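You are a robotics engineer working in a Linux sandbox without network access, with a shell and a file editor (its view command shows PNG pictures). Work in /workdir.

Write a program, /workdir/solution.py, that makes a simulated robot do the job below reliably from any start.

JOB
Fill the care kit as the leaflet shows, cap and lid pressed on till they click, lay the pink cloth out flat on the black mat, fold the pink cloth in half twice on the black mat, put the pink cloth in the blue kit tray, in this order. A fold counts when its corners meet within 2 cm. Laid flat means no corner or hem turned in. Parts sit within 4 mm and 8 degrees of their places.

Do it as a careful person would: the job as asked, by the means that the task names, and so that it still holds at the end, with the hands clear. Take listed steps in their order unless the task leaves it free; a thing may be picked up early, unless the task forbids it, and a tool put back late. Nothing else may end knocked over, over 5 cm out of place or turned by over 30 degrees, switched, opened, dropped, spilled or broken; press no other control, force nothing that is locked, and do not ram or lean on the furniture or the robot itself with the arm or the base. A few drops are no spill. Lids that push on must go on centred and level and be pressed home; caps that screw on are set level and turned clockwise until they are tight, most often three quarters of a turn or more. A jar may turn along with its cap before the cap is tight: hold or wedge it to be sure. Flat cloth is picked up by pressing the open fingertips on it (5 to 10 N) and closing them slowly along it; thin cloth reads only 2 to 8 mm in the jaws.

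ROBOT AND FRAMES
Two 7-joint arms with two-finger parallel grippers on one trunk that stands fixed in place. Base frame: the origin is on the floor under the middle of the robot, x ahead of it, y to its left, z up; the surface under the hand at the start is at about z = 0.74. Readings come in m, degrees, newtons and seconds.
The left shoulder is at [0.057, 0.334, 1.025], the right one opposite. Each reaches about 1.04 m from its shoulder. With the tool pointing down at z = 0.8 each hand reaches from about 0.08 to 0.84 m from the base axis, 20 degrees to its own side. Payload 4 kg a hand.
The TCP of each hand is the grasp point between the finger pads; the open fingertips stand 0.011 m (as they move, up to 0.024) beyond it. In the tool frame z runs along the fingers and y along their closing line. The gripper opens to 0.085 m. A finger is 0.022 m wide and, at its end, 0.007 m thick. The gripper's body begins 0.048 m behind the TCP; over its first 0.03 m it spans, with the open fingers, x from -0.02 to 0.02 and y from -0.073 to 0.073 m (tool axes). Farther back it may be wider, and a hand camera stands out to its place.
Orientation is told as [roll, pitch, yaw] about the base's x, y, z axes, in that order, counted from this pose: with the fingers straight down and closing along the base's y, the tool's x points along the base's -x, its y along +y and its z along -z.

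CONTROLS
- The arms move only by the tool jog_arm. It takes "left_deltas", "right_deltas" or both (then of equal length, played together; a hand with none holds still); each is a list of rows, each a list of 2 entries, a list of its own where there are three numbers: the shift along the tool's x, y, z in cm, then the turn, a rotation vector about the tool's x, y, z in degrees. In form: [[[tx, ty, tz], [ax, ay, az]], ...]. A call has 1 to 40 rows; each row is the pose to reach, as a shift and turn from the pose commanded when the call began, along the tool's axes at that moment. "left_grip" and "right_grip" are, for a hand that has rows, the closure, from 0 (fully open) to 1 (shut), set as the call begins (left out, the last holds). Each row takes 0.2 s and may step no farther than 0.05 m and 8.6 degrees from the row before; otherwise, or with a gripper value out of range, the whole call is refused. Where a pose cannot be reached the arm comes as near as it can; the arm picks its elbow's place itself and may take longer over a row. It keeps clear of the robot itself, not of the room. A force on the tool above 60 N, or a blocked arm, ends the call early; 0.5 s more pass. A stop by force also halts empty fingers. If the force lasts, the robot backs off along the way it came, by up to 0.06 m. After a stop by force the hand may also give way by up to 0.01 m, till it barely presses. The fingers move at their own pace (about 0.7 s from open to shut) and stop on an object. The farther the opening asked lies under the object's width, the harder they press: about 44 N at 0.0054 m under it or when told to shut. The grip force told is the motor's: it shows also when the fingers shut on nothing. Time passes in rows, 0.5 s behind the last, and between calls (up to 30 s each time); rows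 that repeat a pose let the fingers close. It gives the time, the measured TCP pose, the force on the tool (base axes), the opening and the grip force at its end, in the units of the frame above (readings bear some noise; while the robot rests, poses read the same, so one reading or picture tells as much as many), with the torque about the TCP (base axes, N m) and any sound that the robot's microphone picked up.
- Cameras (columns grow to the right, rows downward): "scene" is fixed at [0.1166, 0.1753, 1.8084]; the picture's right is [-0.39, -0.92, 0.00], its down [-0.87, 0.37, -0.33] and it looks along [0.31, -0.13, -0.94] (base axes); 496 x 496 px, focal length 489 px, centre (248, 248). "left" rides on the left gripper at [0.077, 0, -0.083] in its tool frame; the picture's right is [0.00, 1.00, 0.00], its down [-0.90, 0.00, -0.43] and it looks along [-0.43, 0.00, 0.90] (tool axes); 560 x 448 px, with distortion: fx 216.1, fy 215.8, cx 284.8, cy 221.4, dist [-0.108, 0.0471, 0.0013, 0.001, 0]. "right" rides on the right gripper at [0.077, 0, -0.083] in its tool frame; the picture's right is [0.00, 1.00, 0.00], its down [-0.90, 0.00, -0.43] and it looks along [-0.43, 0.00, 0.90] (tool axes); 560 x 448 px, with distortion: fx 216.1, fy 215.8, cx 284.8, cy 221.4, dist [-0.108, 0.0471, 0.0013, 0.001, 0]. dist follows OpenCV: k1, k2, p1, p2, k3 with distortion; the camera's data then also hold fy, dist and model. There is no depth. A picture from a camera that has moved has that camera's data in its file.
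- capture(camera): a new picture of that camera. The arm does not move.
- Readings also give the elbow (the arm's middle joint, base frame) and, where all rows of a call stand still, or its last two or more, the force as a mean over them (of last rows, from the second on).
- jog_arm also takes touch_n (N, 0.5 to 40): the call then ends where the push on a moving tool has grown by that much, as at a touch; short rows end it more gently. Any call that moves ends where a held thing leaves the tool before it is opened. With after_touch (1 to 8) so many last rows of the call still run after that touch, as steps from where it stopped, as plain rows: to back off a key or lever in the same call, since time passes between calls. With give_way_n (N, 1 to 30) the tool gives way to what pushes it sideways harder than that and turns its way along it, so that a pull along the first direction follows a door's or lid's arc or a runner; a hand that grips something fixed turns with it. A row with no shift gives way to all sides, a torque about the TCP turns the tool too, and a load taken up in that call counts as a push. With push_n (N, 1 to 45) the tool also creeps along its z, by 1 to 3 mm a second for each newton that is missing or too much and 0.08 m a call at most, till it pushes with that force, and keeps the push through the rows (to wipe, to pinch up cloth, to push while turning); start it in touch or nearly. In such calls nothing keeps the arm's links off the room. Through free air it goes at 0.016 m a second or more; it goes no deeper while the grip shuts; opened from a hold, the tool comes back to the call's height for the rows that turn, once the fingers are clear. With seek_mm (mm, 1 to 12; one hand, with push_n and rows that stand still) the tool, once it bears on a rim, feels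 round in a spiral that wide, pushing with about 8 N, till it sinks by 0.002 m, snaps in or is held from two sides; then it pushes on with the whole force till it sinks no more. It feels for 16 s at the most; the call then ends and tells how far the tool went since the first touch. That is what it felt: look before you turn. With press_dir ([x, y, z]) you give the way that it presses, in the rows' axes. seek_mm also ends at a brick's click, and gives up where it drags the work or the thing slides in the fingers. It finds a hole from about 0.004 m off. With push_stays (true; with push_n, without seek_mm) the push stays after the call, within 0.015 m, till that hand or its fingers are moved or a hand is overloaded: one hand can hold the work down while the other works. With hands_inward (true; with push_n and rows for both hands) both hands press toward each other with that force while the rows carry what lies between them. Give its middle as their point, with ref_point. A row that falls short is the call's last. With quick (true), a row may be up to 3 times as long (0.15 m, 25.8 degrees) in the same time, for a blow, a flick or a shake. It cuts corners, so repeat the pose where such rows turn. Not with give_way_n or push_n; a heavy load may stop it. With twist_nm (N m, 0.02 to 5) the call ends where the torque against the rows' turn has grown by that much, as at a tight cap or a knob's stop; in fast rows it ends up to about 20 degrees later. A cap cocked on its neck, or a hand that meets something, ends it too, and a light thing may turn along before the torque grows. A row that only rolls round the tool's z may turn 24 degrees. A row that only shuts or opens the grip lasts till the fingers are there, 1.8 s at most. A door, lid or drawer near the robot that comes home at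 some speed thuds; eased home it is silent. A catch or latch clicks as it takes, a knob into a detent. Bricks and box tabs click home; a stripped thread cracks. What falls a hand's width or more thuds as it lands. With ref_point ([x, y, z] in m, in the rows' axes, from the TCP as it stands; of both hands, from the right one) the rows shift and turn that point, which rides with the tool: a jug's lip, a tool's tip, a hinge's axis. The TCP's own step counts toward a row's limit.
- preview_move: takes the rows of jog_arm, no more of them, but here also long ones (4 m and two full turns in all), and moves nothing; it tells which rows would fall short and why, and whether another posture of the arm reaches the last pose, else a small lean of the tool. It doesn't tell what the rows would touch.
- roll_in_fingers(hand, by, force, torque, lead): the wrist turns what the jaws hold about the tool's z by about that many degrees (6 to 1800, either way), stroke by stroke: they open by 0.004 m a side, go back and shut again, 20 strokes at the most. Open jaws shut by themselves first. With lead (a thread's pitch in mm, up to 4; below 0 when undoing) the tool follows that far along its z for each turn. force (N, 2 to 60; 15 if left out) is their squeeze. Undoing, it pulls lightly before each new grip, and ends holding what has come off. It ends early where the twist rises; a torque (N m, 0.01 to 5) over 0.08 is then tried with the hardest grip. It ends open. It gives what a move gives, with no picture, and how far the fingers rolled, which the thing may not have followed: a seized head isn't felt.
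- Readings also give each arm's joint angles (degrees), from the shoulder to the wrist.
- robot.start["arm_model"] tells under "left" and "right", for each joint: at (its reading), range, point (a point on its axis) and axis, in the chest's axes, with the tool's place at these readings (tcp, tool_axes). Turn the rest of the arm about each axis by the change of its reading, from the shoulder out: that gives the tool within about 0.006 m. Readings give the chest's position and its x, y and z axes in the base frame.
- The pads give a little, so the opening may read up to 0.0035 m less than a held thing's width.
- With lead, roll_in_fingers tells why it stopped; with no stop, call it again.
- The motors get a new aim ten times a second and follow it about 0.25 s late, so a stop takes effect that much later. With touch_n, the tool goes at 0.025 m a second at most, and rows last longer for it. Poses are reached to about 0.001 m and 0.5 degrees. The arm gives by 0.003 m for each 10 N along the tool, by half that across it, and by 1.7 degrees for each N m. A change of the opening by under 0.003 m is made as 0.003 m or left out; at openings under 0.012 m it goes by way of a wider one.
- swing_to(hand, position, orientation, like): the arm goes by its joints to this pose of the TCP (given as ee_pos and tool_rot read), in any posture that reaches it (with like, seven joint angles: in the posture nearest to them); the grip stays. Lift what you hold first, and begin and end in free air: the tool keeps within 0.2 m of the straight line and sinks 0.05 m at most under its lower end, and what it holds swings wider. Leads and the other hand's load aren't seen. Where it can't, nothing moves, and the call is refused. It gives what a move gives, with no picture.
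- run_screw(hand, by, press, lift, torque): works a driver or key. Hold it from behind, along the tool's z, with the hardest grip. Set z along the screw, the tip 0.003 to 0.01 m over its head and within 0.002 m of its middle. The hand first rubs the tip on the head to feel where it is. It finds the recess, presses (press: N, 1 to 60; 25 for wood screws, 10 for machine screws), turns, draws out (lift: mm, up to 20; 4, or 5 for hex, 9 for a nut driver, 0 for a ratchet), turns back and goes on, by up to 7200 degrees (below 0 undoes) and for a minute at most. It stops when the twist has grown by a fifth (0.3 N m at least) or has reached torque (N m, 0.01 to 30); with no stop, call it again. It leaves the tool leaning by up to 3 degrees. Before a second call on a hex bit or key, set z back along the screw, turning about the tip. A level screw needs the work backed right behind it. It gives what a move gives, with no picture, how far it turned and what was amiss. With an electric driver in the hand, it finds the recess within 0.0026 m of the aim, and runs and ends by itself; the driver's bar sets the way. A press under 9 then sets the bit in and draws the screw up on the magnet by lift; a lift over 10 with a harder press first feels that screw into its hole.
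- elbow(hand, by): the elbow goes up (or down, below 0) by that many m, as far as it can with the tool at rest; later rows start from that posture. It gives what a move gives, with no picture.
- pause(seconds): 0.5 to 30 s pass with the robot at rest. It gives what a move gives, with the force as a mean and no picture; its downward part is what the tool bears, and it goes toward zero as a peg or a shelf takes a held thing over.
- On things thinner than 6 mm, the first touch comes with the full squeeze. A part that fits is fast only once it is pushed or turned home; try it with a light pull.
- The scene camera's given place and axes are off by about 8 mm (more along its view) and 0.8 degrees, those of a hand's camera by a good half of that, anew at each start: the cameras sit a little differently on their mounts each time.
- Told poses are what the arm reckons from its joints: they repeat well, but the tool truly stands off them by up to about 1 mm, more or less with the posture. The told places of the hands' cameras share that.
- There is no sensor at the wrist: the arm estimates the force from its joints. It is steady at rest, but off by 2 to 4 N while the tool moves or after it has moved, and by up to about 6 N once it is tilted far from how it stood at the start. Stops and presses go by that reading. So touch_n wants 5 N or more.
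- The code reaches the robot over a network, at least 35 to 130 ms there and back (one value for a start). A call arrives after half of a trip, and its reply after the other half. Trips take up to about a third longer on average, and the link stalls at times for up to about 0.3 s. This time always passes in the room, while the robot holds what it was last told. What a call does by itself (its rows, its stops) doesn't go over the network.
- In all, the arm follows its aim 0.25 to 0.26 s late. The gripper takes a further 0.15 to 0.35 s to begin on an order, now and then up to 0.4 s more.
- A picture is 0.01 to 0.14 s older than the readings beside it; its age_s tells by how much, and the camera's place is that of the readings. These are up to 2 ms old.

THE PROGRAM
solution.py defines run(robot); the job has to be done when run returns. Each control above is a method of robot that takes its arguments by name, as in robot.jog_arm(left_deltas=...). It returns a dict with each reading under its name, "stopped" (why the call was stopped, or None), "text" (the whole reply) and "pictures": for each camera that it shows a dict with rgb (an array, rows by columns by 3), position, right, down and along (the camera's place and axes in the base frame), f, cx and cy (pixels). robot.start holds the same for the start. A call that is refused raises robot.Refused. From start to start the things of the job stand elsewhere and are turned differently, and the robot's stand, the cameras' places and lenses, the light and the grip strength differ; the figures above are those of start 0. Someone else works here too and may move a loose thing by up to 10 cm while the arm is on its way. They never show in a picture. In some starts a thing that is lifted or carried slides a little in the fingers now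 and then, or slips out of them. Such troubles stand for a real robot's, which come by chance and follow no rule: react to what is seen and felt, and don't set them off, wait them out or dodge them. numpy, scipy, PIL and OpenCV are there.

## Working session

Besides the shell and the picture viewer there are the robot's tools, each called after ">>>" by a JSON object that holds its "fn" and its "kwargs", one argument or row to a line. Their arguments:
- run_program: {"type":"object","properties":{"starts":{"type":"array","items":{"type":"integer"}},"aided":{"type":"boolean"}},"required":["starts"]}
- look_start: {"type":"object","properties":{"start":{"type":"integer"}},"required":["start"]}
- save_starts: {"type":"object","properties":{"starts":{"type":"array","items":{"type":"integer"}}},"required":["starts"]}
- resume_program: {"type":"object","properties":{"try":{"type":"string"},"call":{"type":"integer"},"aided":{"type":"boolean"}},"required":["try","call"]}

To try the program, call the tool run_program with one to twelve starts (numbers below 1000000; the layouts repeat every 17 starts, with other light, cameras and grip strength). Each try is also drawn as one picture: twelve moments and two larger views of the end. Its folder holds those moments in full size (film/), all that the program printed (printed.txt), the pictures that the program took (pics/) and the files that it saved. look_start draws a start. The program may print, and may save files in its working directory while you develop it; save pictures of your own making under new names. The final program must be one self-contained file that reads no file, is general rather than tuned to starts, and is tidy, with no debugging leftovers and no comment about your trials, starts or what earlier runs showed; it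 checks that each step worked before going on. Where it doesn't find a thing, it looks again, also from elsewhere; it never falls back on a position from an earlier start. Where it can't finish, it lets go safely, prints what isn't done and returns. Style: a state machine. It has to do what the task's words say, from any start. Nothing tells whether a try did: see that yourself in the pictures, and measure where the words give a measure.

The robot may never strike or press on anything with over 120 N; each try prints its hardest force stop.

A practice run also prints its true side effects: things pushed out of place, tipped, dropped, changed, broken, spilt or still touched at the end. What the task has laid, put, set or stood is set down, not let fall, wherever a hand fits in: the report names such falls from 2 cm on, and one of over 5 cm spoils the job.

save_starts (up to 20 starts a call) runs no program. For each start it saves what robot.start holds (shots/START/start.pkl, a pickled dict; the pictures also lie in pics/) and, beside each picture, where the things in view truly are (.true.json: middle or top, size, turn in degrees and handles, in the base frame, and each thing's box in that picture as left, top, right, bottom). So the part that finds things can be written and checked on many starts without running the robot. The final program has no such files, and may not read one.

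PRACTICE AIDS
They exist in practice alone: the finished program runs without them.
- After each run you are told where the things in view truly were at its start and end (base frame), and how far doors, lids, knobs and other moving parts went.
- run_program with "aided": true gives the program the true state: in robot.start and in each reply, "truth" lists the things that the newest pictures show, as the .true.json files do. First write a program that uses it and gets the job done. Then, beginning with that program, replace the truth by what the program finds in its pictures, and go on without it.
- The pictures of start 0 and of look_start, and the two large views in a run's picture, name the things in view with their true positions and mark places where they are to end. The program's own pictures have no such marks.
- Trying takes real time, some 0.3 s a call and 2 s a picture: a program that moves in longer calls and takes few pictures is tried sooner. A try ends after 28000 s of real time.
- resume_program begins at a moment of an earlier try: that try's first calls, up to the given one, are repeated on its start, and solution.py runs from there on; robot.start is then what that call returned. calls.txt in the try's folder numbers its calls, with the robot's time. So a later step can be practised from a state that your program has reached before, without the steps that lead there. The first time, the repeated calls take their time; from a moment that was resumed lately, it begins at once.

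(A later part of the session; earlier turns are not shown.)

```bash
cd /workdir && cat src/60_clothmoves.py src/61_clothjob.py src/90_run.py
```

```text
@dataclass(frozen=True)
class Grip:
    """A way to pinch cloth at its edge: the inner finger pins it, the outer one ploughs the edge up into a ridge."""
    opening: float
    outside: float  # how far from the edge the outer finger starts
    roll: float  # lowers the outer finger to the mat while the inner one stands on the cloth
    follow: float = 0.5  # 0.5 keeps the inner finger in its place while they close, 0 their middle


ONE_LAYER = Grip(0.044, 0.003, 0.5)
MIDDLE = Grip(0.042, 0.021, 0.0, 0.0)
TWO_LAYERS = Grip(0.046, 0.003, 2.0)
FOUR_LAYERS = Grip(0.048, 0.005, 4.5)
INSET = 0.05  # from a corner to where its hem is pinched; any nearer, the crease would curl the corner up
FLAP = 0.031  # how much cloth lies between the shut fingertips and the edge that they hold


@dataclass(frozen=True, eq=False)
class Hold:
    """A pinch: the open hand's pose on the cloth, and the way from its outer finger to its inner one."""
    pose: Pose
    inward: np.ndarray
    grip: Grip
    cost: float = 0.0
    turn: float = 0.0  # what the hand has to turn by to line the held hem up

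    def closed_to(self, opening, z):
        """The pose at this opening that leaves the inner finger where it was, with the fingertips at height z."""
        pose, grip = self.pose, self.grip
        spot = pose.point + pose.axes[:, 2] * tip_length(grip.opening) + self.inward * (grip.opening - opening) * grip.follow
        roll = grip.roll * np.sign(self.inward @ towards(pose.heading + 90))
        return fingertips_on(at(spot, z), pose.heading, pose.pitch, roll, opening)


class ClothMoves(Machine):
    """What the hands can do with cloth. The left hand does the looking and most of the single-handed work."""

    def __init__(self, hands):
        super().__init__(hands)
        self.mat = self.room = self.shape = None

    def look_at_cloth(self, z=TABLE):
        """Looks at the mat, and from elsewhere if the cloth is not all in view there."""
        best = None
        for x, y in ((0, 0), (0.3, 0.1), (0, -0.3), (0.1, 0.3), (-0.15, 0)):
            beyond = max(0, x - 0.14)
            pose = lookout('left', self.mat.world([x - beyond, y, 0]), 0.42, pitch=8 + 120 * beyond)
            view = self.look_from('left', pose, FULL_OPENING)
            shape, whole = cloth_shape(view, self.mat.world([x, y, 0]), self.room, z)
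            if shape and (whole or best is None or shape.area > best.area):
                best = shape
            if whole:
                break
        if best is None:
            raise GiveUp('the cloth is nowhere to be seen')
        self.shape = best
        return best

    def come_down(self, hand, pose, opening):
        """Brings the hand over the cloth and down to a little above pose."""
        now, back = self.hands.pose[hand], -pose.axes[:, 2]
        above = pose.shifted(back * 0.05 + UP * 0.02)
        high = reaching(hand, np.zeros(3), above.at_least(OVER_PARTS + 0.04).point, pose.heading, pose.pitch)
        way = [high] if now.point[2] > OVER_PARTS else [now.at_least(TABLE + 0.06)]
        self.hands.move(**{hand: way + [above, pose.shifted(UP * 0.016)]}, opening=opening)

    def slide(self, way):
        """Draws the cloth's top layer along with the shut left fingertips, through the given poses."""
        self.come_down('left', way[0], 0.0)
        self.hands.move(left=way[0].shifted(UP * 0.004), step=0.006)
        self.hands.press('left', 4, 3)
        sunk = self.hands.pose['left'].point - way[0].point
        path = self.hands.paths({'left': [pose.shifted(sunk) for pose in way[1:]]}, 0.01)['left']
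        self.hands.press('left', 4, path)
        self.hands.move(left=self.hands.pose['left'].shifted(UP * 0.04))

    def sliding_way(self, start, end, hand='left'):
        """Poses that take the fingertips from start to end, or None."""
        points = np.linspace(at(start, TABLE), at(end, TABLE), 2 + int(norm(end - start) / 0.1))
        ahead, ways = azimuth(hand, points.mean(0)), []
        for turn in (0, 45, -45, 90, -90):
            way = [self.room.touching(hand, point, ahead + turn) for point in points]
            if all(way):
                ways.append((max(norm(pose.angles[1:]) for pose in way) + abs(turn) / 5, way))
                if ways[-1][0] < 20:
                    break
        return min(ways, key=lambda option: option[0])[1] if ways else None

    def holds_at(self, hand, edge, inward, grip, slacks=(0,)):
        """The pinches that the hand can make at this point of an edge."""
        for flip, slack in itertools.product((90, -90), slacks):
            closing = spin(slack) @ inward
            spot = at(edge + closing * (grip.opening / 2 - grip.outside - 0.011 * abs(towards(slack)[1])), TABLE)
            ahead = azimuth(hand, spot)
            heading = ahead + wrap(bearing(closing) + flip - ahead)
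            pose = self.room.touching(hand, spot, heading, grip.opening, level=True, most=45)
            if pose:
                yield Hold(pose, closing, grip, abs(slack) / 15 + (pose.pitch / 30) ** 2 + abs(heading - ahead) / 200)

    def best_hold(self, hand, edge, inward, grip):
        return min(self.holds_at(hand, edge, inward, grip, (0, 12, -12)), key=lambda hold: hold.cost, default=None)

    def pinch(self, holds):
        """Presses the open fingertips down and closes them step by step. Tells whether all hands hold cloth."""
        def bear_down(opening, depths, shut=False):
            self.hands.bear_down({hand: [hold.closed_to(opening, levels[hand] - depth) for depth in depths]
                                  for hand, hold in holds.items()}, 0.0 if shut else opening)

        widest = max(hold.grip.opening for hold in holds.values())
        levels = dict.fromkeys(holds, TABLE)
        for hand, hold in holds.items():
            self.come_down(hand, hold.closed_to(widest, TABLE), widest)
        bear_down(widest, (-0.009, -0.003, 0.002, 0.005, 0.005))
        for hand, hold in holds.items():
            levels[hand] += self.hands.measured(hand).point[2] - hold.closed_to(widest, TABLE).point[2]
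        for opening in np.arange(widest - 0.006, 0.0115, -0.006):
            bear_down(opening, [0.004])
        bear_down(0.004, [0.002] * 3, shut=True)
        bear_down(0.004, [-0.003] * 2, shut=True)
        return self.holding(*holds)

    def holding(self, *hands):
        return all(self.hands.opening(hand) > 0.001 for hand in hands)

    def let_go(self, *hands, wipes=None):
        """Opens the hands a little, strokes the cloth along the wipes, and lifts them off; the right one goes to rest."""
        self.hands.play({hand: [self.hands.pose[hand]] * 2 for hand in hands}, RELEASE)
        if wipes:
            now = self.hands.pose
            self.hands.move(**{hand: reaching(hand, [0, 0, tip_length(0)], now[hand].tip + wipes[hand], now[hand].heading)
                               for hand in hands}, step=0.008)
        self.hands.move(**{hand: self.hands.pose[hand].shifted(UP * 0.05) for hand in hands}, step=0.015)
        if 'right' in hands:
            now = self.hands.pose['right']
            high = reaching('right', np.zeros(3), now.at_least(OVER_PARTS + 0.08).point - [0.03, 0, 0], now.heading)
            self.hands.move(right=[high, REST['right']])

    def carry(self, stations, step):
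        self.hands.move(**{hand: [station[hand] for station in stations] for hand in stations[0]}, step=step)

    def arc(self, holds, starts, ends, stations):
        """For each station (share of the way, height): the hands' poses between their starts and ends."""
        return [{hand: reaching(hand, [0, 0, tip_length(0)],
                                at(starts[hand] + (ends[hand] - starts[hand]) * share, TABLE + height),
                                hold.pose.heading, hold.pose.pitch * (1 - share))
                 for hand, hold in holds.items()} for share, height in stations]

    def corner_holds(self, hand, tip, way):
        """The pinches near a tip, best on the hem that leads (way) to the other hand, else on its other hem."""
        sign = 1 if hand == 'left' else -1
        spots = [azimuth(hand, self.mat.world([x, 0.1 * sign, 0])) for x in (-0.2, 0.12)]
        for side, inset, extra in ((way, INSET, 0), (way, 0.035, 2), (-way, 0.035, 4)):
            point, along, stray = self.shape.edge(tip, side, inset)
            inward = np.cross(UP, along) * side
            turn = wrap(-90 * sign - bearing(along if side == way else inward))
            for hold in self.holds_at(hand, point, inward, ONE_LAYER, (0, 15, -15)):
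                if all(abs(hold.pose.heading + turn - spot) < 135 for spot in spots):
                    yield replace(hold, turn=turn, cost=hold.cost + extra + 6 * ramp(stray, 0.002, 0.008))

    def pair_holds(self, first, second):
        """Holds for both hands at two tips that follow each other counterclockwise, or None."""
        ends, pairs = [(first, 1), (second, -1)], []
        for left, right in (ends, ends[::-1]):
            if left[0].point[1] > right[0].point[1] - 0.05:
                pairs += itertools.product(self.corner_holds('left', *left), self.corner_holds('right', *right))
        for left, right in sorted(pairs, key=lambda pair: pair[0].cost + pair[1].cost):
            if hands_apart(left.pose, right.pose):
                return {'left': left, 'right': right}

    def pair_pose(self, headings, middle, gap, angle=90.0):
        """Both hands' poses with their fingertips gap apart round middle, the left one toward angle."""
        return {hand: reaching(hand, [0, 0, tip_length(0)], middle + side * gap / 2 * towards(angle), headings[hand])
                for hand, side in (('left', 1), ('right', -1))}

    def lay(self, holds):
        """Lifts the cloth by both holds, pulls its hem taut and lays it down away from the robot."""
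        def headings(share):
            return {hand: hold.pose.heading + share * hold.turn for hand, hold in holds.items()}

        if not self.pinch(holds):
            return self.let_go(*holds)
        left, right = (self.hands.pose[hand].tip for hand in ('left', 'right'))
        gap, top = norm(left - right), self.mat.world([-0.1, LAY_Y, 0])
        self.carry([self.pair_pose(headings(share), at((left + right) / 2 * (1 - share) + top * share, TABLE + z),
                                   gap, 90 + (1 - share) * (bearing(left - right) - 90))
                    for share, z in ((0, 0.04), (0.25, 0.15), (0.5, 0.23), (0.75, 0.3), (1, 0.32))], 0.035)
        self.hands.feel('left', self.hands.pose['left'].shifted(towards(90) * max(0.01, 0.29 - gap)), 5)
        if not self.holding(*holds):
            raise Interrupted('the cloth slipped')
        gap = norm(self.hands.pose['left'].tip - self.hands.pose['right'].tip) - 0.008
        self.carry([self.pair_pose(headings(1), self.mat.world([x, LAY_Y, z]), gap)
                    for x, z in ((-0.2, 0.31), (-0.2, 0.26), (-0.08, 0.13), (0.05, 0.03), (0.085, 0.009))], 0.025)
        self.put_down(holds, towards(0))

    def put_down(self, holds, onward):
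        self.let_go(*holds, wipes=dict.fromkeys(holds, onward * 0.045))


def hands_apart(left, right):
    """Can both hands take these poses without meeting, or one of them being under the other arm?"""
    body = np.vstack(hand_pieces(ONE_LAYER.opening))[::3]
    one, other = (pose.point + body @ pose.axes.T for pose in (left, right))
    return norm(one[:, None] - other).min() > 0.07 and all(
        norm(np.linspace(SHOULDER[hand], own.point, 20)[:, :2] - beside.point[:2]).min() > 0.14
        for hand, own, beside in (('left', left, right), ('right', right, left)))


RELEASE = 0.03
LAY_Y = -0.015


class ClothJob(ClothMoves):
    """Lays the cloth flat, folds it twice and puts it in the tray."""

    def __init__(self, hands, tray, standing):
        super().__init__(hands)
        self.tray, self.standing = tray, standing
        self.history = []  # what was done to spread the cloth, and where
        self.corners = None  # of the cloth before the last fold

    # ---- finding the mat and the cloth

    def begin(self):
        self.hands.move(right=[self.hands.pose['right'].at_least(OVER_PARTS + 0.05), REST['right']])
        return self.calibrate

    def find_mat(self):
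        for spot in ((0.48, 0.2), (0.4, 0.05), (0.55, 0.35), (0.6, 0.1)):
            view = self.look_from('left', lookout('left', spot, 0.48, pitch=10))
            self.mat = spot_mat(view)
            if self.mat:
                return view
        raise GiveUp('the mat is nowhere to be seen')

    def calibrate(self):
        """Finds how the left camera sits on its hand, and what stands behind the mat."""
        self.count('calibrate', 3)
        views = [self.find_mat()]
        ahead = azimuth('left', self.mat.origin)
        for x, y, height, heading, pitch in ((0, 0, 0.26, ahead + 90, 0), (-0.03, 0, 0.26, ahead - 90, 0),
                                             (0, 0, 0.42, 0, 8), (0.08, -0.1, 0.42, 0, 25), (0.12, 0.15, 0.42, 0, 28)):
            views.append(self.look_from('left', lookout('left', self.mat.world([x, y, 0]), height, heading, pitch)))
        self.mat, mount, share = align(MAT_OUTLINE, self.mat, views, self.hands.mounts['left'])
        if share < 0.6:
            return self.calibrate
        self.hands.mounts['left'] = mount
        self.room = Room(self.mat, views, self.tray, self.standing)
        return self.inspect

    # ---- laying it flat

    def inspect(self):
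        """Decides what the cloth needs next."""
        self.count('spread', MOST_SPREADS)
        shape = self.look_at_cloth()
        if shape.area > 0.072 and self.room.margin(shape.outline).min() > -0.02:
            if shape.is_flat():
                return self.fold_once
        return self.spread

    def tried(self, what, point):
        """How often this was done near point lately."""
        return sum(done == what and norm(where - point) < 0.03 for done, where in self.history[-6:])

    def since(self, what):
        """How many other things were done since this was last done."""
        return sum(1 for _ in itertools.takewhile(lambda entry: entry[0] != what, self.history[::-1]))

    def spread(self):
        """Lays the cloth down by two neighbouring corners, or draws a corner out if no two are at hand."""
        shape, pairs = self.shape, []
        for first, second in itertools.permutations([tip for tip in shape.tips if tip.angle < 130], 2):
            span, beyond = second.point - first.point, shape.share_beyond(first.point, second.point)
            if 0.17 < norm(span) < 0.32 and beyond < 0.3:
                cost = (min(first.flaw, 5) + min(second.flaw, 5) + 10 * beyond + 2 * ramp(norm(span), 0.26, 0.17)
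                        + abs(unit(span)[0]) ** 2 + self.tried('miss', first.point) + self.tried('miss', second.point))
                pairs.append((cost, first, second))
        plans = [(cost + sum(hold.cost for hold in holds.values()) / 3, first, second, holds)
                 for cost, first, second in sorted(pairs, key=lambda pair: pair[0])[:5]
                 for holds in [self.pair_holds(first, second)] if holds]
        cost, first, second, holds = min(plans, key=lambda plan: plan[0], default=(math.inf, None, None, None))
        if cost > 6 + 2.5 * self.since('pinch') + 4 * (shape.area > 0.06) or self.room.margin(shape.middle) < 0.03:
            return self.draw_out
        self.history += [('miss', first.point), ('miss', second.point), ('pinch', shape.middle)]
        self.lay(holds)
        return self.inspect

    def draw_out(self):
        """Draws the most corner-like tip over the mat, so that the cloth trails out behind it."""
        shape, options = self.shape, []
        ends = self.mat.world(grid(0.18, 0.02))
        ends = ends[(ends[:, 0] < self.mat.origin[0] + 0.15) & (self.room.margin(ends) > 0.025)]
        for tip in shape.tips:
            start = tip.point + DRAW_INSET * unit(tip.ahead + tip.behind)
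            way, length = unit(ends - start + 1e-9), norm(ends - start)
            outward = unit(unit(tip.point - shape.middle) - 0.5 * unit(tip.ahead + tip.behind))
            middles = shape.middle + way * np.maximum(length - 0.06, 0)[:, None]
            cost = (min(tip.flaw, 5) + 5 * (1 - way @ outward) + 4 * ramp(length, 0.14, 0.0)
                    + 25 * norm(middles - self.mat.world([-0.01, -0.02, 0])) + 3 * self.tried('draw', tip.point))
            options.append((cost.min(), start, ends[cost.argmin()], tip))
        for _, start, end, tip in sorted(options, key=lambda option: option[0]):
            way = self.sliding_way(start, end)
            if way:
                self.history += [('draw', end + tip.point - start)]
                self.slide(way)
                return self.inspect
        raise GiveUp('the cloth is out of reach')

    # ---- folding it

    def fold_once(self):
        """Both hands carry the near corners onto the far ones."""
        self.corners = near_right, far_right, far_left, near_left = self.shape.corners()
        across = unit(near_left - near_right)
        inward = np.cross(across, UP)
        edges = {'left': near_left - across * INSET, 'right': near_right + across * INSET}
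        holds = {hand: self.best_hold(hand, self.shape.hem(-inward, edge), inward, ONE_LAYER) for hand, edge in edges.items()}
        if not all(holds.values()):
            return self.spread
        if not self.pinch(holds):
            self.let_go(*holds)
            return self.inspect
        starts = {hand: self.hands.pose[hand].tip for hand in holds}
        ends = {'left': far_left - across * INSET - inward * FLAP, 'right': far_right + across * INSET - inward * FLAP}
        self.carry(self.arc(holds, starts, ends, ((0.12, 0.05), (0.4, 0.1))), 0.025)
        view = self.hands.look('left')
        for hand, first, last in (('left', 0.08, 0.35), ('right', 0.65, 0.92)):
            ends[hand] += inward * hem_shift(view, far_left + np.linspace(first, last, 9)[:, None] * (far_right - far_left), inward)
        self.carry(self.arc(holds, starts, ends, ((0.7, 0.09), (0.95, 0.04), (1, 0.009))), 0.02)
        self.put_down(holds, inward)
        return self.check_once

    def check_once(self):
        self.look_at_cloth(TABLE + 0.003)
        return self.fold_twice

    def fold_twice(self):
        """The left hand carries the right end onto the left one."""
        self.corners = near_right, far_right, far_left, near_left = self.shape.corners()
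        inward = unit(near_left + far_left - near_right - far_right)
        holds = {'left': self.best_hold('left', self.shape.hem(-inward, (near_right + far_right) / 2), inward, TWO_LAYERS)}
        self.pinch(holds)
        starts = {'left': self.hands.pose['left'].tip}
        ends = {'left': (far_left + near_left) / 2 - inward * (FLAP + 0.002)}
        self.carry(self.arc(holds, starts, ends, ((0.12, 0.045), (0.4, 0.09))), 0.02)
        view = self.hands.look('left')
        ends['left'] += inward * hem_shift(view, far_left + np.linspace(0.2, 0.8, 9)[:, None] * (near_left - far_left), inward)
        self.carry(self.arc(holds, starts, ends, ((0.7, 0.08), (0.95, 0.04), (1, 0.009))), 0.02)
        self.put_down(holds, inward)
        return self.check_twice

    def check_twice(self):
        self.look_at_cloth(TABLE + 0.005)
        return self.stow

    # ---- putting it in the tray

    def stow(self):
        """Draws the folded cloth by its last fold over the tray's rim, so that its layers never hang free."""
        near_right, far_right, *_ = self.shape.corners()
        inward = np.cross(UP, unit(far_right - near_right))
        end = self.tray.world(COMPARTMENT + [0, -0.045, 0])
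        hand = 'left' if end[1] + near_right[1] > 0 else 'right'
        if hand == 'right':
            self.hands.move(left=REST['left'])
        hold = self.best_hold(hand, self.shape.hem(-inward, (near_right + far_right) / 2), inward, FOUR_LAYERS)
        self.pinch({hand: hold})
        start = self.hands.pose[hand].tip
        way = [at(start - inward * 0.02, TABLE + 0.025), end + [0, 0.19, 0.045], end + [0, 0.03, 0.045], end + UP * 0.018]
        self.carry([{hand: reaching(hand, [0, 0, tip_length(0)], point, hold.pose.heading)} for point in way], 0.015)
        self.let_go(hand)
        return self.check_stowed

    def check_stowed(self):
        spot = self.tray.world(COMPARTMENT)
        view = self.look_from('left', lookout('left', spot + [0, 0.05, 0], 0.36, pitch=8), FULL_OPENING)
        cloth_shape(view, spot, self.room, TABLE + 0.01)

    def recover(self):
        """Trails what is still held down onto the mat, lets go and clears the hands away."""
        poses = dict(self.hands.pose)
        held = [hand for hand in poses if 0.0003 < self.hands.opening(hand) < 0.012 and poses[hand].tip[2] > TABLE + 0.05]
        if held:
            middle = np.mean([poses[hand].tip for hand in held], 0)
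            for x, sink in ((-0.1, 0), (0.05, middle[2] - TABLE - 0.012)):
                shift = [self.mat.origin[0] + x - middle[0], 0, 0]
                self.hands.move(**{hand: reaching(hand, [0, 0, tip_length(0)], poses[hand].tip + shift - UP * sink, poses[hand].heading)
                                   for hand in held}, step=0.025)
        self.hands.set_opening(0.04, 'left', 'right')
        for hand in ('left', 'right'):
            self.hands.move(**{hand: self.hands.pose[hand].at_least(OVER_PARTS + 0.05)})
        self.hands.move(right=REST['right'])
        return self.inspect


MOST_SPREADS = 9
DRAW_INSET = 0.016


def run(robot):
    hands = Hands(robot)
    kit = KitJob(hands)
    try:
        kit.run()
        ClothJob(hands, kit.tray, kit.standing()).run()
    except GiveUp as reason:
        print('Not done:', reason)
```

```bash
cd /workdir && cat src/20_view.py src/40_cloth.py
```

```text
# ---------------------------------------------------------------------------- pictures

TABLE_COLOUR = np.array([77.0, 145.0, 123.0])
COLOURS = ('table', 'tray', 'grey', 'white', 'dark', 'red', 'orange', 'brown', 'yellow', 'green',
           'blue', 'purple')


def sort_colours(rgb):
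    """How well each pixel fits each of COLOURS, with the green table as the white balance."""
    red, green, blue = np.moveaxis(rgb, -1, 0)
    table = rgb[(green > 1.4 * red) & (green > 0.98 * blue) & (green > 50)]
    gain = TABLE_COLOUR / np.median(table, 0) if len(table) > 500 else 1.0
    balanced = (cv2.GaussianBlur(rgb, (0, 0), 0.6) * gain / 255).astype(np.float32)
    hue, sat, value = np.moveaxis(cv2.cvtColor(balanced, cv2.COLOR_RGB2HSV), -1, 0)

    def tint(middle, half, least):
        return ramp(np.abs(wrap(hue - middle)), half + 8, half) * ramp(sat, least - 0.12, least)

    pale = ramp(sat, 0.36, 0.24)
    glare = np.maximum(tint(42, 20, 0.2), pale) * ramp(value, 0.55, 0.7)
    return np.stack([
        tint(161, 7, 0.33), tint(217, 10, 0.36), pale * ramp(value, 0.22, 0.32),
        pale * ramp(value, 0.36, 0.52), np.maximum(ramp(value, 0.2, 0.13), pale * ramp(value, 0.5, 0.4)),
        tint(0, 9, 0.55), np.maximum(tint(33, 14, 0.3) * ramp(value, 0.4, 0.55), glare), tint(27, 15, 0.42),
        tint(60, 12, 0.5), tint(134, 11, 0.5), tint(212, 10, 0.62), tint(270, 15, 0.28)], -1)


class View:
    """A picture by the camera of the hand at pose. mount (a turn and a shift) corrects the camera's place."""

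    def __init__(self, picture, pose, opening, mount):
        self.rgb = picture['rgb'].astype(np.float32)
        self.told_origin = pose.point + pose.axes @ CAMERA_ON_TOOL
        self.told_axes = Rotation.from_matrix(
            np.array([picture['right'], picture['down'], picture['along']]).T).as_matrix()
        self.focal = np.array([picture['f'], picture.get('fy', picture['f'])])
        self.centre = np.array([picture['cx'], picture['cy']]) - 0.5
        self.dist = np.array(picture.get('dist', np.zeros(5)), float)
        self.remount(mount)
        self.colours = sort_colours(self.rgb)
        hidden = np.pad(np.zeros(np.subtract(self.rgb.shape[:2], 2), np.uint8), 1, constant_values=1)
        for piece in hand_pieces(opening)[:8]:
            pixels = self.project(pose.point + piece @ pose.axes.T)
            cv2.fillConvexPoly(hidden, cv2.convexHull(pixels.astype(np.int32)), 1)
        self.free = cv2.dilate(hidden, np.ones((9, 9))) == 0

    def remount(self, mount):
        self.axes = self.told_axes @ Rotation.from_rotvec(mount[:3]).as_matrix()
        self.origin = self.told_origin + self.told_axes @ mount[3:]

    def project(self, points):
        local = (points - self.origin) @ self.axes
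        depth = np.maximum(local[..., 2], 1e-3)
        x, y = local[..., 0] / depth, local[..., 1] / depth
        k1, k2, p1, p2, k3 = self.dist
        r2 = np.minimum(x * x + y * y, 6.0)
        gain = 1 + r2 * (k1 + r2 * (k2 + r2 * k3))
        bent = np.stack([x * gain + 2 * p1 * x * y + p2 * (r2 + 2 * x * x),
                         y * gain + 2 * p2 * x * y + p1 * (r2 + 2 * y * y)], -1)
        return bent * self.focal + self.centre

    def pixels(self, points):
        u, v = np.moveaxis(np.rint(self.project(points).clip(-1, 1e4)).astype(int), -1, 0)
        return v.clip(0, self.rgb.shape[0] - 1), u.clip(0, self.rgb.shape[1] - 1)

    def shows(self, points):
        return self.free[self.pixels(points)]

    def sample(self, image, points):
        pixels = np.moveaxis(self.project(points)[..., ::-1], -1, 0)
        return map_coordinates(image, pixels, order=1, mode='nearest')

    def colour_at(self, points, colour):
        """How well the points fit a colour, given by its name or by one number for each point."""
        return self.colours[(*self.pixels(points), COLOURS.index(colour) if isinstance(colour, str) else colour)]

    def edges(self, image, points, normals, span):
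        """For each point: how far along its normal the image rises most steeply, and by how much."""
        step = 0.0002
        offsets = np.arange(-span - 0.002, span + 0.002, step)
        profile = self.sample(image, points[:, None] + offsets[:, None] * normals[:, None])
        slope = gaussian_filter1d(profile, 3.0, axis=1, order=1, mode='nearest')
        peak = slope[:, 10:-10].argmax(1) + 10
        before, top, after = (slope[np.arange(len(points)), peak + k] for k in (-1, 0, 1))
        fine = np.clip(0.5 * (before - after) / np.minimum(before - 2 * top + after, -1e-9), -1, 1)
        clear = (top >= before) & (top >= after) & self.shows(points)
        return offsets[peak] + step * fine, top * clear


def opened(mask, size):
    """The mask without what is thinner than size."""
    return cv2.morphologyEx(mask.astype(np.uint8), cv2.MORPH_OPEN, np.ones((size, size))) > 0


def largest(mask):
    """The mask's largest connected patch."""
    count, labels, stats, _ = cv2.connectedComponentsWithStats(mask.astype(np.uint8))
    return labels == 1 + stats[1:, cv2.CC_STAT_AREA].argmax() if count > 1 else mask


def spot_rectangle(view, colour, z, least_area):
    """The middle, the sides and the turn of the largest patch of this colour at height z, or None."""
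    cells = at(view.origin, z) + grid(0.5, 0.005)
    patch = cells[largest(opened(square(view.shows(cells) & (view.colour_at(cells, colour) > 0.5)), 7)).ravel()]
    return cv2.minAreaRect(patch[:, :2].astype(np.float32)) if len(patch) * 0.005 ** 2 > least_area else None


@dataclass(frozen=True, eq=False)
class Outline:
    """Points on a thing's edges, in its own frame; the normals lead to where shade(rgb) is higher."""
    points: np.ndarray
    normals: np.ndarray
    shade: np.ndarray


def rectangle(low, high, z):
    """Points on a rectangle's sides, clear of its corners, and their outward normals."""
    points, normals = [], []
    for along, across in ((0, 1), (1, 0)):
        for side, sign in ((low, -1), (high, 1)):
            for t in np.linspace(low[along] + 0.015, high[along] - 0.015, 24):
                points.append(np.eye(3)[along] * t + np.eye(3)[across] * side[across] + UP * z)
                normals.append(np.eye(3)[across] * sign)
    return np.array(points), np.array(normals)


def align(outline, place, views, mount=None):
    """Moves place till the outline lies on the edges in the views; corrects mount too if given.

    Returns the place, the mount and the share of the outline in view that found its edge.
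    """
    def placed(x):
        return Place(at(x[:2], place.origin[2]), math.degrees(x[2]))

    def misfits(x):
        moved = placed(x).world(outline.points)
        found = [] if mount is None else [x[3:6] / 0.03, x[6:] / 0.02]
        for view, (keep, pixels, across) in zip(views, seen):
            if mount is not None:
                view.remount(x[3:])
            found.append(((view.project(moved[keep]) - pixels) * across).sum(1))
        return np.concatenate(found)

    x = np.r_[place.origin[:2], math.radians(place.turn), [] if mount is None else mount]
    for span in (0.014, 0.008, 0.004, 0.002, 0.002):
        points, normals = placed(x).world(outline.points), outline.normals @ spin(placed(x).turn).T
        seen = []
        for view in views:
            offsets, strength = view.edges(view.rgb @ outline.shade, points, normals, span)
            keep = strength > 0.35
            edge = (points + offsets[:, None] * normals)[keep]
            pixels = view.project(edge)
            tangent = unit(view.project(edge + 0.001 * np.cross(UP, normals[keep])) - pixels)
            seen.append((keep, pixels, tangent[:, ::-1] * [1, -1]))
        if sum(keep.sum() for keep, _, _ in seen) < 30:
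            return place, mount, 0.0
        x = least_squares(misfits, x, loss='cauchy', f_scale=150 * span, x_scale=0.001).x
    good = (np.abs(misfits(x)) < 0.8).sum() / sum(view.shows(points).sum() for view in views)
    return placed(x), x[3:], good


# ---------------------------------------------------------------------------- the cloth

SIDE = 0.298
MAT_HALF = np.array([0.195, 0.22])
MAT_OUTLINE = Outline(*rectangle(-MAT_HALF, MAT_HALF, 0.0), np.array([-0.5, 1.0, 0.0]))


def spot_mat(view):
    """A rough place of the black mat, or None."""
    black = spot_rectangle(view, 'dark', TABLE, 0.06)
    if black is None or abs(max(black[1]) - 2 * MAT_HALF[1]) > 0.04:
        return None
    middle, sides, turn = black
    return Place(at(middle, TABLE), wrap(2 * (turn + 90 * (sides[0] > sides[1]))) / 2)


def is_pink(rgb):
    red, green, blue = np.moveaxis(rgb, -1, 0)
    excess = 0.65 * red + 0.35 * blue - green
    return (excess > np.maximum(12, 0.12 * red)) & (blue > 0.85 * green) & (red > 0.97 * blue) & (green > 0.35 * red)


class Room:
    """What the hands must keep clear of at the mat: the filled kit, and all that hides the table behind the mat."""

    STEP = 0.005

    def __init__(self, mat, views, tray, standing):
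        self.mat, self.tray, self.standing = mat, tray, standing
        cells = mat.origin + grid(0.6, self.STEP)
        on_mat = self.margin(cells) > -0.005
        free = (cells[:, 0] < mat.origin[0] + 0.13) | (np.abs(tray.local(cells)[:, :2]) < TRAY_HALF + 0.015).all(1)
        for view in views:
            free |= view.shows(cells) & ((view.colour_at(cells, 'table') > 0.4) | is_pink(view.rgb[view.pixels(cells)])
                                         | on_mat & (view.colour_at(cells, 'dark') > 0.5))
        self.first, self.gaps = cells[0], distance_transform_edt(~opened(square(~free), 5)) * self.STEP

    def margin(self, points):
        """How far inside the mat's edges the points lie."""
        return (MAT_HALF - np.abs(self.mat.local(points)[..., :2])).min(-1)

    def gap(self, points):
        """How far the points lie from what stands behind the mat."""
        index = np.rint((points - self.first) / self.STEP).astype(int).clip(0, len(self.gaps) - 1)
        return self.gaps[index[..., 0], index[..., 1]]

    def admits(self, pose, body):
        """Is there room for the hand, given by the points of its body, at pose?"""
        points = pose.point + body @ pose.axes.T
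        return self.gap(points).min() > 0.012 and clearance(points, self.tray, self.standing) > 0.008

    def touching(self, hand, point, heading, opening=0.0, level=False, most=54):
        """The pose with the fingertips on point that leans least, or None. If level, both touch."""
        body = np.vstack(hand_pieces(opening))
        for pitch, roll in LEANS:
            if math.hypot(pitch, roll) > most:
                return None
            if roll == 0 or not level and pitch % 9 == roll % 9 == 0:
                pose = fingertips_on(point, heading, pitch, roll, opening)
                if reachable(hand, pose) and reachable(hand, pose.shifted(UP * 0.04)) and self.admits(pose, body):
                    return pose


def fingertips_on(point, heading, pitch, roll, opening):
    """The pose in which the fingertips' middle is over point and their lowest edge as high as it."""
    pose = Pose(point, heading, pitch, roll)
    edge = np.abs(pose.axes[2, :2]) @ [0.011, opening / 2 + 0.007]
    return pose.holding([0, 0, tip_length(opening)], point + UP * edge)


def line_through(points):
    """A line's middle and direction, and how far the points stray from it."""
    middle = points.mean(0)
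    along = np.linalg.svd(points - middle, full_matrices=False)[2][0]
    along *= np.sign(along @ (points[-1] - points[0]))
    return middle, along, np.abs((points - middle) @ np.cross(UP, along)).max()


def crossing(point, along, other, other_along):
    return point + along * np.linalg.lstsq(np.array([along, -other_along]).T, other - point, rcond=None)[0][0]


def hem_shift(view, points, outward):
    """How far outward the cloth's edge lies from the points where it was."""
    offsets, strength = view.edges(np.maximum(view.rgb @ [1, -1, 0], 0), points, np.tile(-outward, (len(points), 1)), 0.025)
    return -np.median(offsets[strength > 0.3]) if (strength > 0.3).sum() > 3 else 0.0


@dataclass(frozen=True, eq=False)
class Tip:
    """A point where the cloth's outline turns. flaw is near 0 where it looks like a true, flat corner."""
    index: int
    point: np.ndarray
    ahead: np.ndarray  # the outline's direction from here, counterclockwise
    behind: np.ndarray  # and clockwise
    angle: float
    flaw: float


class Shape:
    """The cloth as seen from above. Its outline has a point each mm, counterclockwise."""

    def __init__(self, outline):
        self.outline = outline
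        moments = cv2.moments((outline[:, :2] * 1000).astype(np.float32))
        self.area = moments['m00'] / 1e6
        self.middle = at(np.array([moments['m10'], moments['m01']]) / moments['m00'] / 1000, outline[0, 2])
        behind, ahead = (np.roll(outline, shift, 0) - outline for shift in (14, -14))
        angles = np.degrees(np.arctan2(np.cross(ahead, behind)[:, 2], (ahead * behind).sum(1))) % 360
        self.tips = [self.tip(k) for k in np.flatnonzero(angles < 140)
                     if angles[k] == angles.take(k + np.arange(-12, 13), mode='wrap').min()]

    def stretch(self, index, first, last):
        """The outline's points from first to last mm beyond index."""
        return self.outline.take(index + np.arange(first, last, np.sign(last)), 0, mode='wrap')

    def tip(self, index):
        (middle, ahead, stray), (other, behind, other_stray) = (
            line_through(self.stretch(index, 5 * way, 30 * way)) for way in (1, -1))
        angle = (bearing(behind) - bearing(ahead)) % 360
        apex = crossing(middle, ahead, other, behind)
        blunt = norm(self.stretch(index, -6, 7) - apex).min()
        bowed = max(line_through(self.stretch(index, 5 * way, 70 * way))[2] for way in (1, -1))
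        flaw = (abs(angle - 90) / 10 + max(0, blunt - 0.0015) / 0.001 + max(0, stray - 0.0006, other_stray - 0.0006) / 0.0007
                + min(1.0, max(0, bowed - 0.002) / 0.003))
        return Tip(index, apex if blunt < 0.005 else self.outline[index], ahead, behind, angle, flaw)

    def edge(self, tip, way, distance):
        """The outline at this distance from the tip, counterclockwise (way 1) or clockwise (-1):
        its point, its direction away from the tip, and how far it strays from a straight line on the way."""
        mm = round(distance * 1000)
        point, along, _ = line_through(self.stretch(tip.index, (mm - 16) * way, (mm + 17) * way))
        return point, along, line_through(self.stretch(tip.index, 5 * way, (mm + 17) * way))[2]

    def corners(self):
        """Where the lines of its four sides meet: near right, far right, far left, near left."""
        middle, _, turn = cv2.minAreaRect(self.outline[:, :2].astype(np.float32))
        offsets, sides = self.outline - at(middle, self.middle[2]), []
        for outward in (towards(wrap(4 * turn) / 4 + a) for a in (180, -90, 0, 90)):
            along = offsets @ np.cross(UP, outward)
            side = self.outline[(offsets @ outward > 0) & (np.abs(along) < 0.75 * along.max())]
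            x, y, *point = cv2.fitLine(side[:, :2].astype(np.float32) * 1000, cv2.DIST_HUBER, 0, 0.01, 0.01).ravel()
            sides.append((at(point, self.middle[2] * 1000) / 1000, at((x, y), 0)))
        return np.array([crossing(*sides[k], *sides[(k + 1) % 4]) for k in range(4)])

    def shortfalls(self):
        """Points round the whole square that fits best, and how far each lies from the outline."""
        corners = self.corners()
        turn = bearing(corners[1] + corners[2] - corners[0] - corners[3] + np.cross(corners[2] + corners[3] - corners[0] - corners[1], UP))
        place = Place(corners.mean(0), turn)
        local = np.array([(x, y, 0) for x, y in itertools.product((-1, -0.5, 0, 0.5, 1), repeat=2) if max(abs(x), abs(y)) == 1])
        points = place.world(local * SIDE / 2)
        return points, norm(points[:, None] - self.outline).min(1)

    def is_flat(self):
        return self.area > 0.965 * SIDE ** 2 and self.shortfalls()[1].max() < 0.011

    def worst_side(self):
        """The way from the middle to where most is missing."""
        points, missing = self.shortfalls()
        return unit(points[missing.argmax()] - self.middle)

    def hem(self, outward, point):
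        """The outline's outermost point on the line through point, as a finger's width meets it."""
        beside = np.abs((self.outline - point) @ np.cross(UP, outward))
        return point + outward * ((self.outline[beside < beside.min() + 0.01] - point) @ outward).max()

    def share_beyond(self, a, b):
        """The share of the area that lies to the right of the line from a to b."""
        right = np.cross(UP, unit(a - b))
        cut = self.outline - np.minimum((self.outline - a) @ right, 0)[:, None] * right
        return cv2.contourArea(cut[:, :2].astype(np.float32)) / self.area


def cloth_shape(view, middle, room, z=TABLE):
    """The shape of the cloth round middle, or None, and whether all of it is in view."""
    cells = at(middle, z) + grid(0.34, 0.001)
    image = square(np.stack([view.sample(view.rgb[..., k], cells) for k in range(3)], -1))
    red, shown = image[..., 0], square(view.shows(cells))
    glaring = (red > 200) & square((room.margin(cells) > 0) & (room.gap(cells) > 0.01))
    mask = largest(opened(shown & (is_pink(cv2.GaussianBlur(image, (0, 0), 1)) | glaring), 7)).astype(np.uint8)
    if mask.sum() < 3000:
        return None, False
    # The edge lies where the red is halfway between the cloth's and the ground's.
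    inside, near = (grow(mask, np.ones((7, 7))) > 0 for grow in (cv2.erode, cv2.dilate))
    high, low = (cv2.GaussianBlur(red * zone, (0, 0), 4) / (cv2.GaussianBlur(np.float32(zone), (0, 0), 4) + 1e-9)
                 for zone in (inside, ~near))
    mask = inside | near & np.where(high > low + 25, red > (high + low) / 2, mask > 0)
    contour = max(cv2.findContours(mask.astype(np.uint8), cv2.RETR_EXTERNAL, cv2.CHAIN_APPROX_NONE)[0], key=len)[:, 0]
    outline = gaussian_filter1d(square(cells)[contour[:, 1], contour[:, 0]], 1.0, axis=0, mode='wrap')
    outline = outline[::int(np.sign(cv2.contourArea(outline[:, :2].astype(np.float32), True)))]
    outline = np.vstack([outline, outline[:1]])
    run = np.r_[0, np.cumsum(norm(np.diff(outline, axis=0)))]
    outline = np.stack([np.interp(np.arange(0, run[-1], 0.001), run, column) for column in outline.T], -1)
    return Shape(outline), bool(np.pad(shown[1:-1, 1:-1], 1)[near].all())
```

```bash
cd /workdir && cat dev/p4.py dev/e23.py dev/res.py dev/spy.py dev/mk.sh dev/nokit.py dev/mo.py; python3 dev/mo.py 052 'shot*_*_*' ':' 4 0.6; ls runs/052*
```

```text
def over(job, tag, z=.003):
    job.look_at_cloth(TABLE + z); say(job, tag); _note(tag)
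def trail(job, holds, onward, end, wipe=0.025, drag=0.035, top=0.165, low=0.006, film=True):
    """lift the doubled cloth, and trail it down so that the held line ends at end (middle of the hands)"""
    H = job.hands; tips = {h: H.pose[h].tip for h in holds}; mid = at(np.mean(list(tips.values()), 0), TABLE)
    def st(p, z): return {h: reaching(h, [0, 0, tip_length(0)], at(tips[h] - mid + p, TABLE + z), holds[h].pose.heading) for h in holds}
    job.carry([st(mid, .04)], .012); say(job, f'lifted jaws {[H.opening(h) for h in holds]}'); film and shot(job, 'lift')
    begin = end - onward * (0.133 + drag)
    job.carry([st(mid, top), st(begin - onward * .02, top)], .02); say(job, 'hanging'); film and shot(job, 'hang')
    job.carry([st(begin, .128), st(begin + onward * .07, .07), st(end - onward * .025, .02), st(end, low)], .015); say(job, 'down'); film and shot(job, 'down')
    job.let_go(*holds, wipes={h: onward * wipe for h in holds})
def fold1(job, grip=MIDDLE, inset=0.055, **kw):
    nr, fr, fl, nl = job.shape.corners(); r, l = (nr + fr) / 2, (nl + fl) / 2; across = unit(l - r); onward = np.cross(across, UP)
    holds = {'left': job.best_hold('left', l - across * inset, onward, grip), 'right': job.best_hold('right', r + across * inset, onward, grip)}
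    job.pinch(holds); say(job, f'pinched {[job.hands.opening(h) for h in holds]}')
    trail(job, holds, onward, at((l + r) / 2, TABLE) + onward * .07, **kw); over(job, 'fold1')
def regrip(job, hand, point, closing, height=.004, opening=.04):
    H = job.hands; hold = job.best_hold(hand, point, closing, Grip(opening, opening / 2, 0, 0))
    job.come_down(hand, hold.closed_to(opening, TABLE + .01), opening); H.move(**{hand: hold.closed_to(opening, TABLE + height)}, step=.006)
    for o in (.028, .016): H.play({hand: [hold.closed_to(o, TABLE + height)]}, o)
    H.play({hand: [hold.closed_to(.004, TABLE + height)] * 3}, 0.0); return hold
def fold2(job, grip=MIDDLE, inside=0.006, second=0.075, lift=0.0, **kw):
    H = job.hands; nr, fr, fl, nl = job.shape.corners(); along = unit(at(nr + fr - nl - fl, 0)); back = np.cross(along, UP)
    spine = job.shape.hem(-back, (fr + fl) / 2)
    hold = job.best_hold('left', spine + back * inside, along, grip); job.pinch({'left': hold}); say(job, f'pinched {H.opening("left")}'); shot(job, 'pinch')
    if second:
        if lift: q = H.pose['left']; H.move(left=[q.shifted(UP * lift), q], step=.01)
        job.let_go('left'); over(job, 'ridge')
        hold = regrip(job, 'left', spine + back * second, along); say(job, f'regripped {H.opening("left")}')
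    trail(job, {'left': hold}, along, at(H.pose['left'].tip, TABLE) + along * .07, **kw); over(job, 'fold2', .005)
def _run(robot):
    job = setup(robot); over(job, 'start', 0); fold1(job); print('SAY call', SPY.n); fold2(job)


# ---- set-up for resumed experiments (aided): truth for mat and tray, no obstacles
def setup(robot, mat=(0.432, 0.08), mount=(0.00025,0.00195,-0.0047,0.00213,-0.0015,0.0072)):
    robot.start = robot.pause(seconds=0.5)
    hands = Hands(robot); kit = KitJob(hands); hands.mounts['left'] = np.array(mount)
    kit.tray = Place(np.array([mat[0] - .007, mat[1] - .34, TABLE]))
    for n in KIT_ORDER: kit.seated[n] = kit.tray.local(kit.seat_of(n))
    job = SPY.job = ClothJob(hands, kit.tray, kit.standing())
    job.mat = Place(at(mat, TABLE))
    job.room = Room(job.mat, [], job.tray, job.standing)
    job.room.gaps = np.maximum(job.mat.origin[0] + 0.25 - square(job.mat.origin + grid(0.6, Room.STEP))[..., 0], 0)
    return job
def variant():
    f = '/workdir/dev/counter'; n = int(open(f).read()); open(f, 'w').write(str(n + 1)); return n
def shot(job, tag, hand='left'):
    v = job.hands.look(hand); cv2.imwrite(f'shot_{SPY.n:03d}_{tag}.png', v.rgb[..., ::-1].astype(np.uint8)); return v
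def say(job, tag):
    print('SAY', tag, _i(SPY.C() - job.mat.origin), 'top', _i(SPY.T('cloth')['top_z'] - TABLE), SPY.T('cloth')['lies_open'])


# ---- development wrapper
import builtins, time as _time, pickle as _pickle
_log = open('log.txt', 'a', buffering=1)
def print(*a): builtins.print(*a, file=_log)
_NAMES = dict(tin='silver polish tin', blower='red dust blower', mist='blue mist bottle', lid='purple tin lid', cap='orange pump cap', brush='yellow port brush', swab='green swab tube', dropper='brown dropper bottle', tray='blue kit tray', cloth='pink cloth', mat='black mat')
def _r(v, k=1000, n=1): return (np.asarray(v, float) * k).round(n).tolist()
def _i(v): return np.rint(np.asarray(v, float) * 1000).astype(int).tolist()
class Spy:
    def __init__(s, r):
        s.r = r; s.start = r.start; s.Refused = r.Refused; s.n = 0; s.truth = {}; s.t0 = _time.time(); s.take(r.start); s.last = r.start; s.job = None; s.story = []; s.state = ''; s.dbg = None
    def take(s, out):
        s.truth.update({t['name']: t for t in out.get('truth', [])})
    def T(s, n): return s.truth.get(_NAMES[n])
    def C(s): return np.array(s.T('cloth')['own_corners']) if s.T('cloth') else None
    def __getattr__(s, name):
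        def call(**kw):
            out = getattr(s.r, name)(**kw); s.n += 1; s.take(out)
            if name != 'capture': s.last = out
            notes = ' '.join(l for l in out['text'].split('\n') if not l.startswith(('left_', 'right_', 'time_s', 'chest', 'left joints', 'right joints', 'truth')))
            if name == 'capture':
                h = kw['camera']; print(f'  #{s.n} capture {h}')
                if h == 'scene': return out
                cv2.imwrite(f'shot_{s.n:03d}.png', out['pictures'][h]['rgb'][..., ::-1]) if isinstance(s.job, ClothJob) else 0; q = s.job.hands.measured(h); _pickle.dump((out['pictures'][h], (q.point, *q.angles), s.job.hands.opening(h), s.job.hands.mounts.get(h), out.get('truth')), open(f'cap_{s.n:03d}.pkl', 'wb'))
            else:
                hs = [h for h in ('left', 'right') if h + '_deltas' in kw or kw.get('hand') == h]
                opts = {k: (round(float(v), 2) if isinstance(v, float) else v) for k, v in kw.items() if not k.endswith('deltas') and k not in ('press_dir', 'position', 'orientation', 'like')}
                print(f'  #{s.n} t={out["time_s"]}', opts, *[f"{h[0]} {_r(out[h+'_ee_pos'])} {out[h+'_tool_rot']} F={out[h+'_force']} w={out[h+'_gripper_width']*1000:.1f}/{out[h+'_gripper_force']}" for h in hs], notes[:260])
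                if getattr(s.job, 'held', None) and s.T(s.job.held[0]): t = s.T(s.job.held[0]); print('      inhand', s.job.held[0], _r(np.array(t['centre']) - out['right_ee_pos'], n=0), t['tilt'])
                if isinstance(s.job, ClothJob) and s.job.mat and s.T('cloth'): print('      cloth', _i(s.C() - s.job.mat.origin), s.T('cloth').get('lies_open'))
            return out
        return call
def _trace(cls, name, show=None):
    f = getattr(cls, name)
    def g(self, *a, **k):
        if show is None:
            SPY.job = self; SPY.state = name; print(f'STATE {name} t={SPY.last.get("time_s")} wall={_time.time()-SPY.t0:.0f}')
        out = f(self, *a, **k)
        if show: print('   ', name, show(self, out, *a))
        return out
    g.__name__ = name
    setattr(cls, name, g)
def _tracef(name, show):
    f = globals()[name]
    def g(*a, **k):
        out = f(*a, **k); print('   ', name, show(out, *a)); return out
    globals()[name] = g
def _err(n, p):
    t = SPY.T(n)
    return f'{n} {_r(p)}' + (f' err {_r((np.array(p) - t["centre"])[:2])} z {t["foot_top_z"]} tilt {t["tilt"]}' if t else '')
_PN = {id(p): n for n, p in PARTS.items()}
_HELP = {'empty_pockets', 'standing', 'short_of_goal', 'holds', 'let_go_', 'look_at_cloth'}
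for _c in (KitJob, ClothJob):
    for _n in [n for n, f in vars(_c).items() if hasattr(f, '__code__') and n not in _HELP and f.__code__.co_argcount == 1 and not f.__code__.co_flags & 4]: _trace(_c, _n)
_trace(KitJob, 'measure', lambda s, o, n, *a: None if o is None else _err(n, o))
_trace(KitJob, 'picking_pose', lambda s, o, n: (n, o.angles.round()))
_trace(Part, 'spot', lambda s, o, *a: (_err(_PN[id(s)], o[0]), round(float(o[1]), 2)))
_tracef('align', lambda o, *a: (_r(o[0].origin[:2]), round(o[0].turn, 2), None if o[1] is None else _r(o[1]), round(float(o[2]), 2)))
_tracef('centre_of_rings', lambda o, v, g, *a: (_r(o), 'moved', _r((o - g)[:2])))

def _px(p): return tuple(int(round(x)) for x in ((SPY.dbg[1][1] + .27 - p[1]) * 1000, (SPY.dbg[1][0] + .27 - p[0]) * 1000))
def _save(): cv2.imwrite(SPY.dbg[2], SPY.dbg[0])
def _note(text):
    SPY.story.append(text); print('  NOTE', text)
    if SPY.dbg: SPY.dbg[3] += 1; cv2.putText(SPY.dbg[0], text, (4, 540 - 24 * SPY.dbg[3]), 0, .8, (0, 255, 255), 2, cv2.LINE_AA); _save()
def _drawn(o, view, middle, room, z=TABLE):
    shape, whole = o
    if shape is None or not whole: return None
    cells = at(middle, z) + grid(0.27, 0.001)[::-1]
    im = np.ascontiguousarray(square(np.stack([view.sample(view.rgb[..., k], cells) for k in (2, 1, 0)], -1)).astype(np.uint8))
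    im[square((room.gap(cells) > 0) & (room.gap(cells) < .006))] = (0, 0, 200)
    SPY.dbg = [im, middle, f'dbg_{SPY.n:03d}.png', 0]
    for t in shape.tips:
        c = (0, 255, 0) if t.flaw < 2 else (0, 160, 255)
        cv2.circle(im, _px(t.point), 5, c, 1, cv2.LINE_AA); cv2.putText(im, f'{t.flaw:.1f}', np.add(_px(t.point), (7, -5)).tolist(), 0, .6, c, 1, cv2.LINE_AA)
    C = SPY.C()
    if C is not None:
        for k, c in enumerate(C):
            cv2.drawMarker(im, _px(c), (255, 255, 0), cv2.MARKER_TILTED_CROSS, 7); cv2.putText(im, f'c{k}' + (f':{(c[2]-TABLE)*1000:.0f}' if c[2] > TABLE + .0075 else ''), np.add(_px(c), (5, 18)).tolist(), 0, .6, (255, 255, 0), 1, cv2.LINE_AA)
    _note(f'{shape.area / SIDE ** 2 * 100:.0f}'); print('    open', SPY.T('cloth') and SPY.T('cloth').get('lies_open'))
    if C is not None and SPY.state.startswith('check'): d = np.sort([norm(C[i] - C[j]) for i in range(4) for j in range(i)]); _note(f'gap{_i(d[1])}' if shape.area > 0.034 else f'all{_i(d[-1])}')
    return round(shape.area, 4), [(_i(t.point[:2] - room.mat.origin[:2]), round(t.angle), round(float(t.flaw), 1)) for t in shape.tips]
_tracef('cloth_shape', _drawn)
_tracef('hem_shift', lambda o, *a: _r(o))
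def _slid(s, o, way):
    cv2.arrowedLine(SPY.dbg[0], _px(way[0].tip), _px(way[-1].tip), (0, 0, 255), 2, cv2.LINE_AA, tipLength=.1); _save(); SPY.story.append('S')
    return [(_i(q.tip - s.mat.origin), q.angles.round().tolist()) for q in way]
_trace(ClothMoves, 'slide', _slid)
def _pinched(s, o, holds):
    out = []
    for h, hold in holds.items():
        p = hold.pose.point + hold.pose.axes[:, 2] * tip_length(hold.grip.opening); y = hold.pose.axes[:, 1] * hold.grip.opening / 2
        cv2.line(SPY.dbg[0], _px(p - y), _px(p + y), (255, 0, 0) if s.holding(h) else (0, 0, 255), 2, cv2.LINE_AA); cv2.putText(SPY.dbg[0], h[0], np.add(_px(p), (6, 0)).tolist(), 0, .6, (255, 0, 0), 1, cv2.LINE_AA)
        out.append((h, hold.pose.angles.round().tolist(), round(hold.turn), s.hands.opening(h)))
    _save(); SPY.story.append('P' + '/'.join(f'{s.hands.opening(h) * 1000:.1f}' for h in holds))
    return out
_trace(ClothMoves, 'pinch', _pinched)
_trace(Shape, 'shortfalls', lambda s, o: _i(o[1]))
_run = run
def run(robot):
    global SPY
    SPY = Spy(robot)
    try: _run(SPY)
    finally: print('STORY', ' '.join(SPY.story))
    builtins.print(" ".join(SPY.story)[-120:])
#!/bin/bash
# mk.sh [extra dev files]: build solution.py with the development wrapper
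cd /workdir; cat src/*.py dev/spy.py "$@" > solution.py; python3 -m py_compile solution.py


def _run(robot):
    hands = Hands(robot); kit = SPY.job = KitJob(hands)
    for hand in ('left', 'right'): hands.swing(hand, REST[hand])
    kit.tray = Place(at(SPY.T('tray')['centre'], TABLE))
    for n in KIT_ORDER: kit.seated[n] = kit.tray.local(kit.seat_of(n))
    try: ClothJob(hands, kit.tray, kit.standing()).run()
    except GiveUp as reason: print('Not done:', reason)
"""montage of saved debug images: mo.py RUNNO glob slice cols scale"""
import sys, glob, os, re, cv2, numpy as np
no, pat, sl, cols, sc = sys.argv[1], sys.argv[2], sys.argv[3], int(sys.argv[4]), float(sys.argv[5])
L = []
for d in sorted([d for n in no.split(',') for d in glob.glob(f'/workdir/runs/{n}*')], key=lambda d: (d.split('/')[-1][:3], int(re.findall(r'\d+', d)[-1]))):
    fs = sorted(glob.glob(d + '/' + pat))
    fs = eval(f'fs[{sl}]') if fs else []
    for f in ([fs] if isinstance(fs, str) else fs):
        im = cv2.imread(f)
        im = cv2.resize(im, None, fx=sc, fy=sc, interpolation=cv2.INTER_AREA if sc < 1 else cv2.INTER_CUBIC)
        cv2.putText(im, d.split('_', 1)[-1].replace('start', 's') + ' ' + os.path.basename(f)[:-4], (4, 14), 0, 0.5, (0, 255, 255), 1, cv2.LINE_AA)
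        L.append(im)
H = max(i.shape[0] for i in L); W = max(i.shape[1] for i in L)
L = [np.pad(i, ((0, H - i.shape[0]), (0, W - i.shape[1]), (0, 0))) for i in L]
while len(L) % cols: L.append(np.zeros_like(L[0]))
cv2.imwrite('/workdir/v/m.png', np.vstack([np.hstack(L[i:i + cols]) for i in range(0, len(L), cols)]))
calls.txt
cap_003.pkl
cap_015.pkl
cap_017.pkl
cap_019.pkl
cap_026.pkl
cap_036.pkl
cap_040.pkl
cap_047.pkl
cap_049.pkl
cap_051.pkl
cap_056.pkl
dbg_003.png
dbg_026.png
dbg_040.png
dbg_056.png
film
film.png
log.txt
pics
printed.txt
shot_003.png
shot_015.png
shot_015_lift.png
shot_017.png
shot_017_hang.png
shot_019.png
shot_019_down.png
shot_026.png
shot_036.png
shot_036_pinch.png
shot_040.png
shot_047.png
shot_047_lift.png
shot_049.png
shot_049_hang.png
shot_051.png
shot_051_down.png
shot_056.png
solution.py
```

```bash
cd /workdir && python3 dev/mo.py 052 'dbg*' ':' 4 0.8 && cp v/m.png v/m1.png && python3 dev/mo.py 052 'shot*_*_*' ':' 4 0.7
```

```text
(no output)
```

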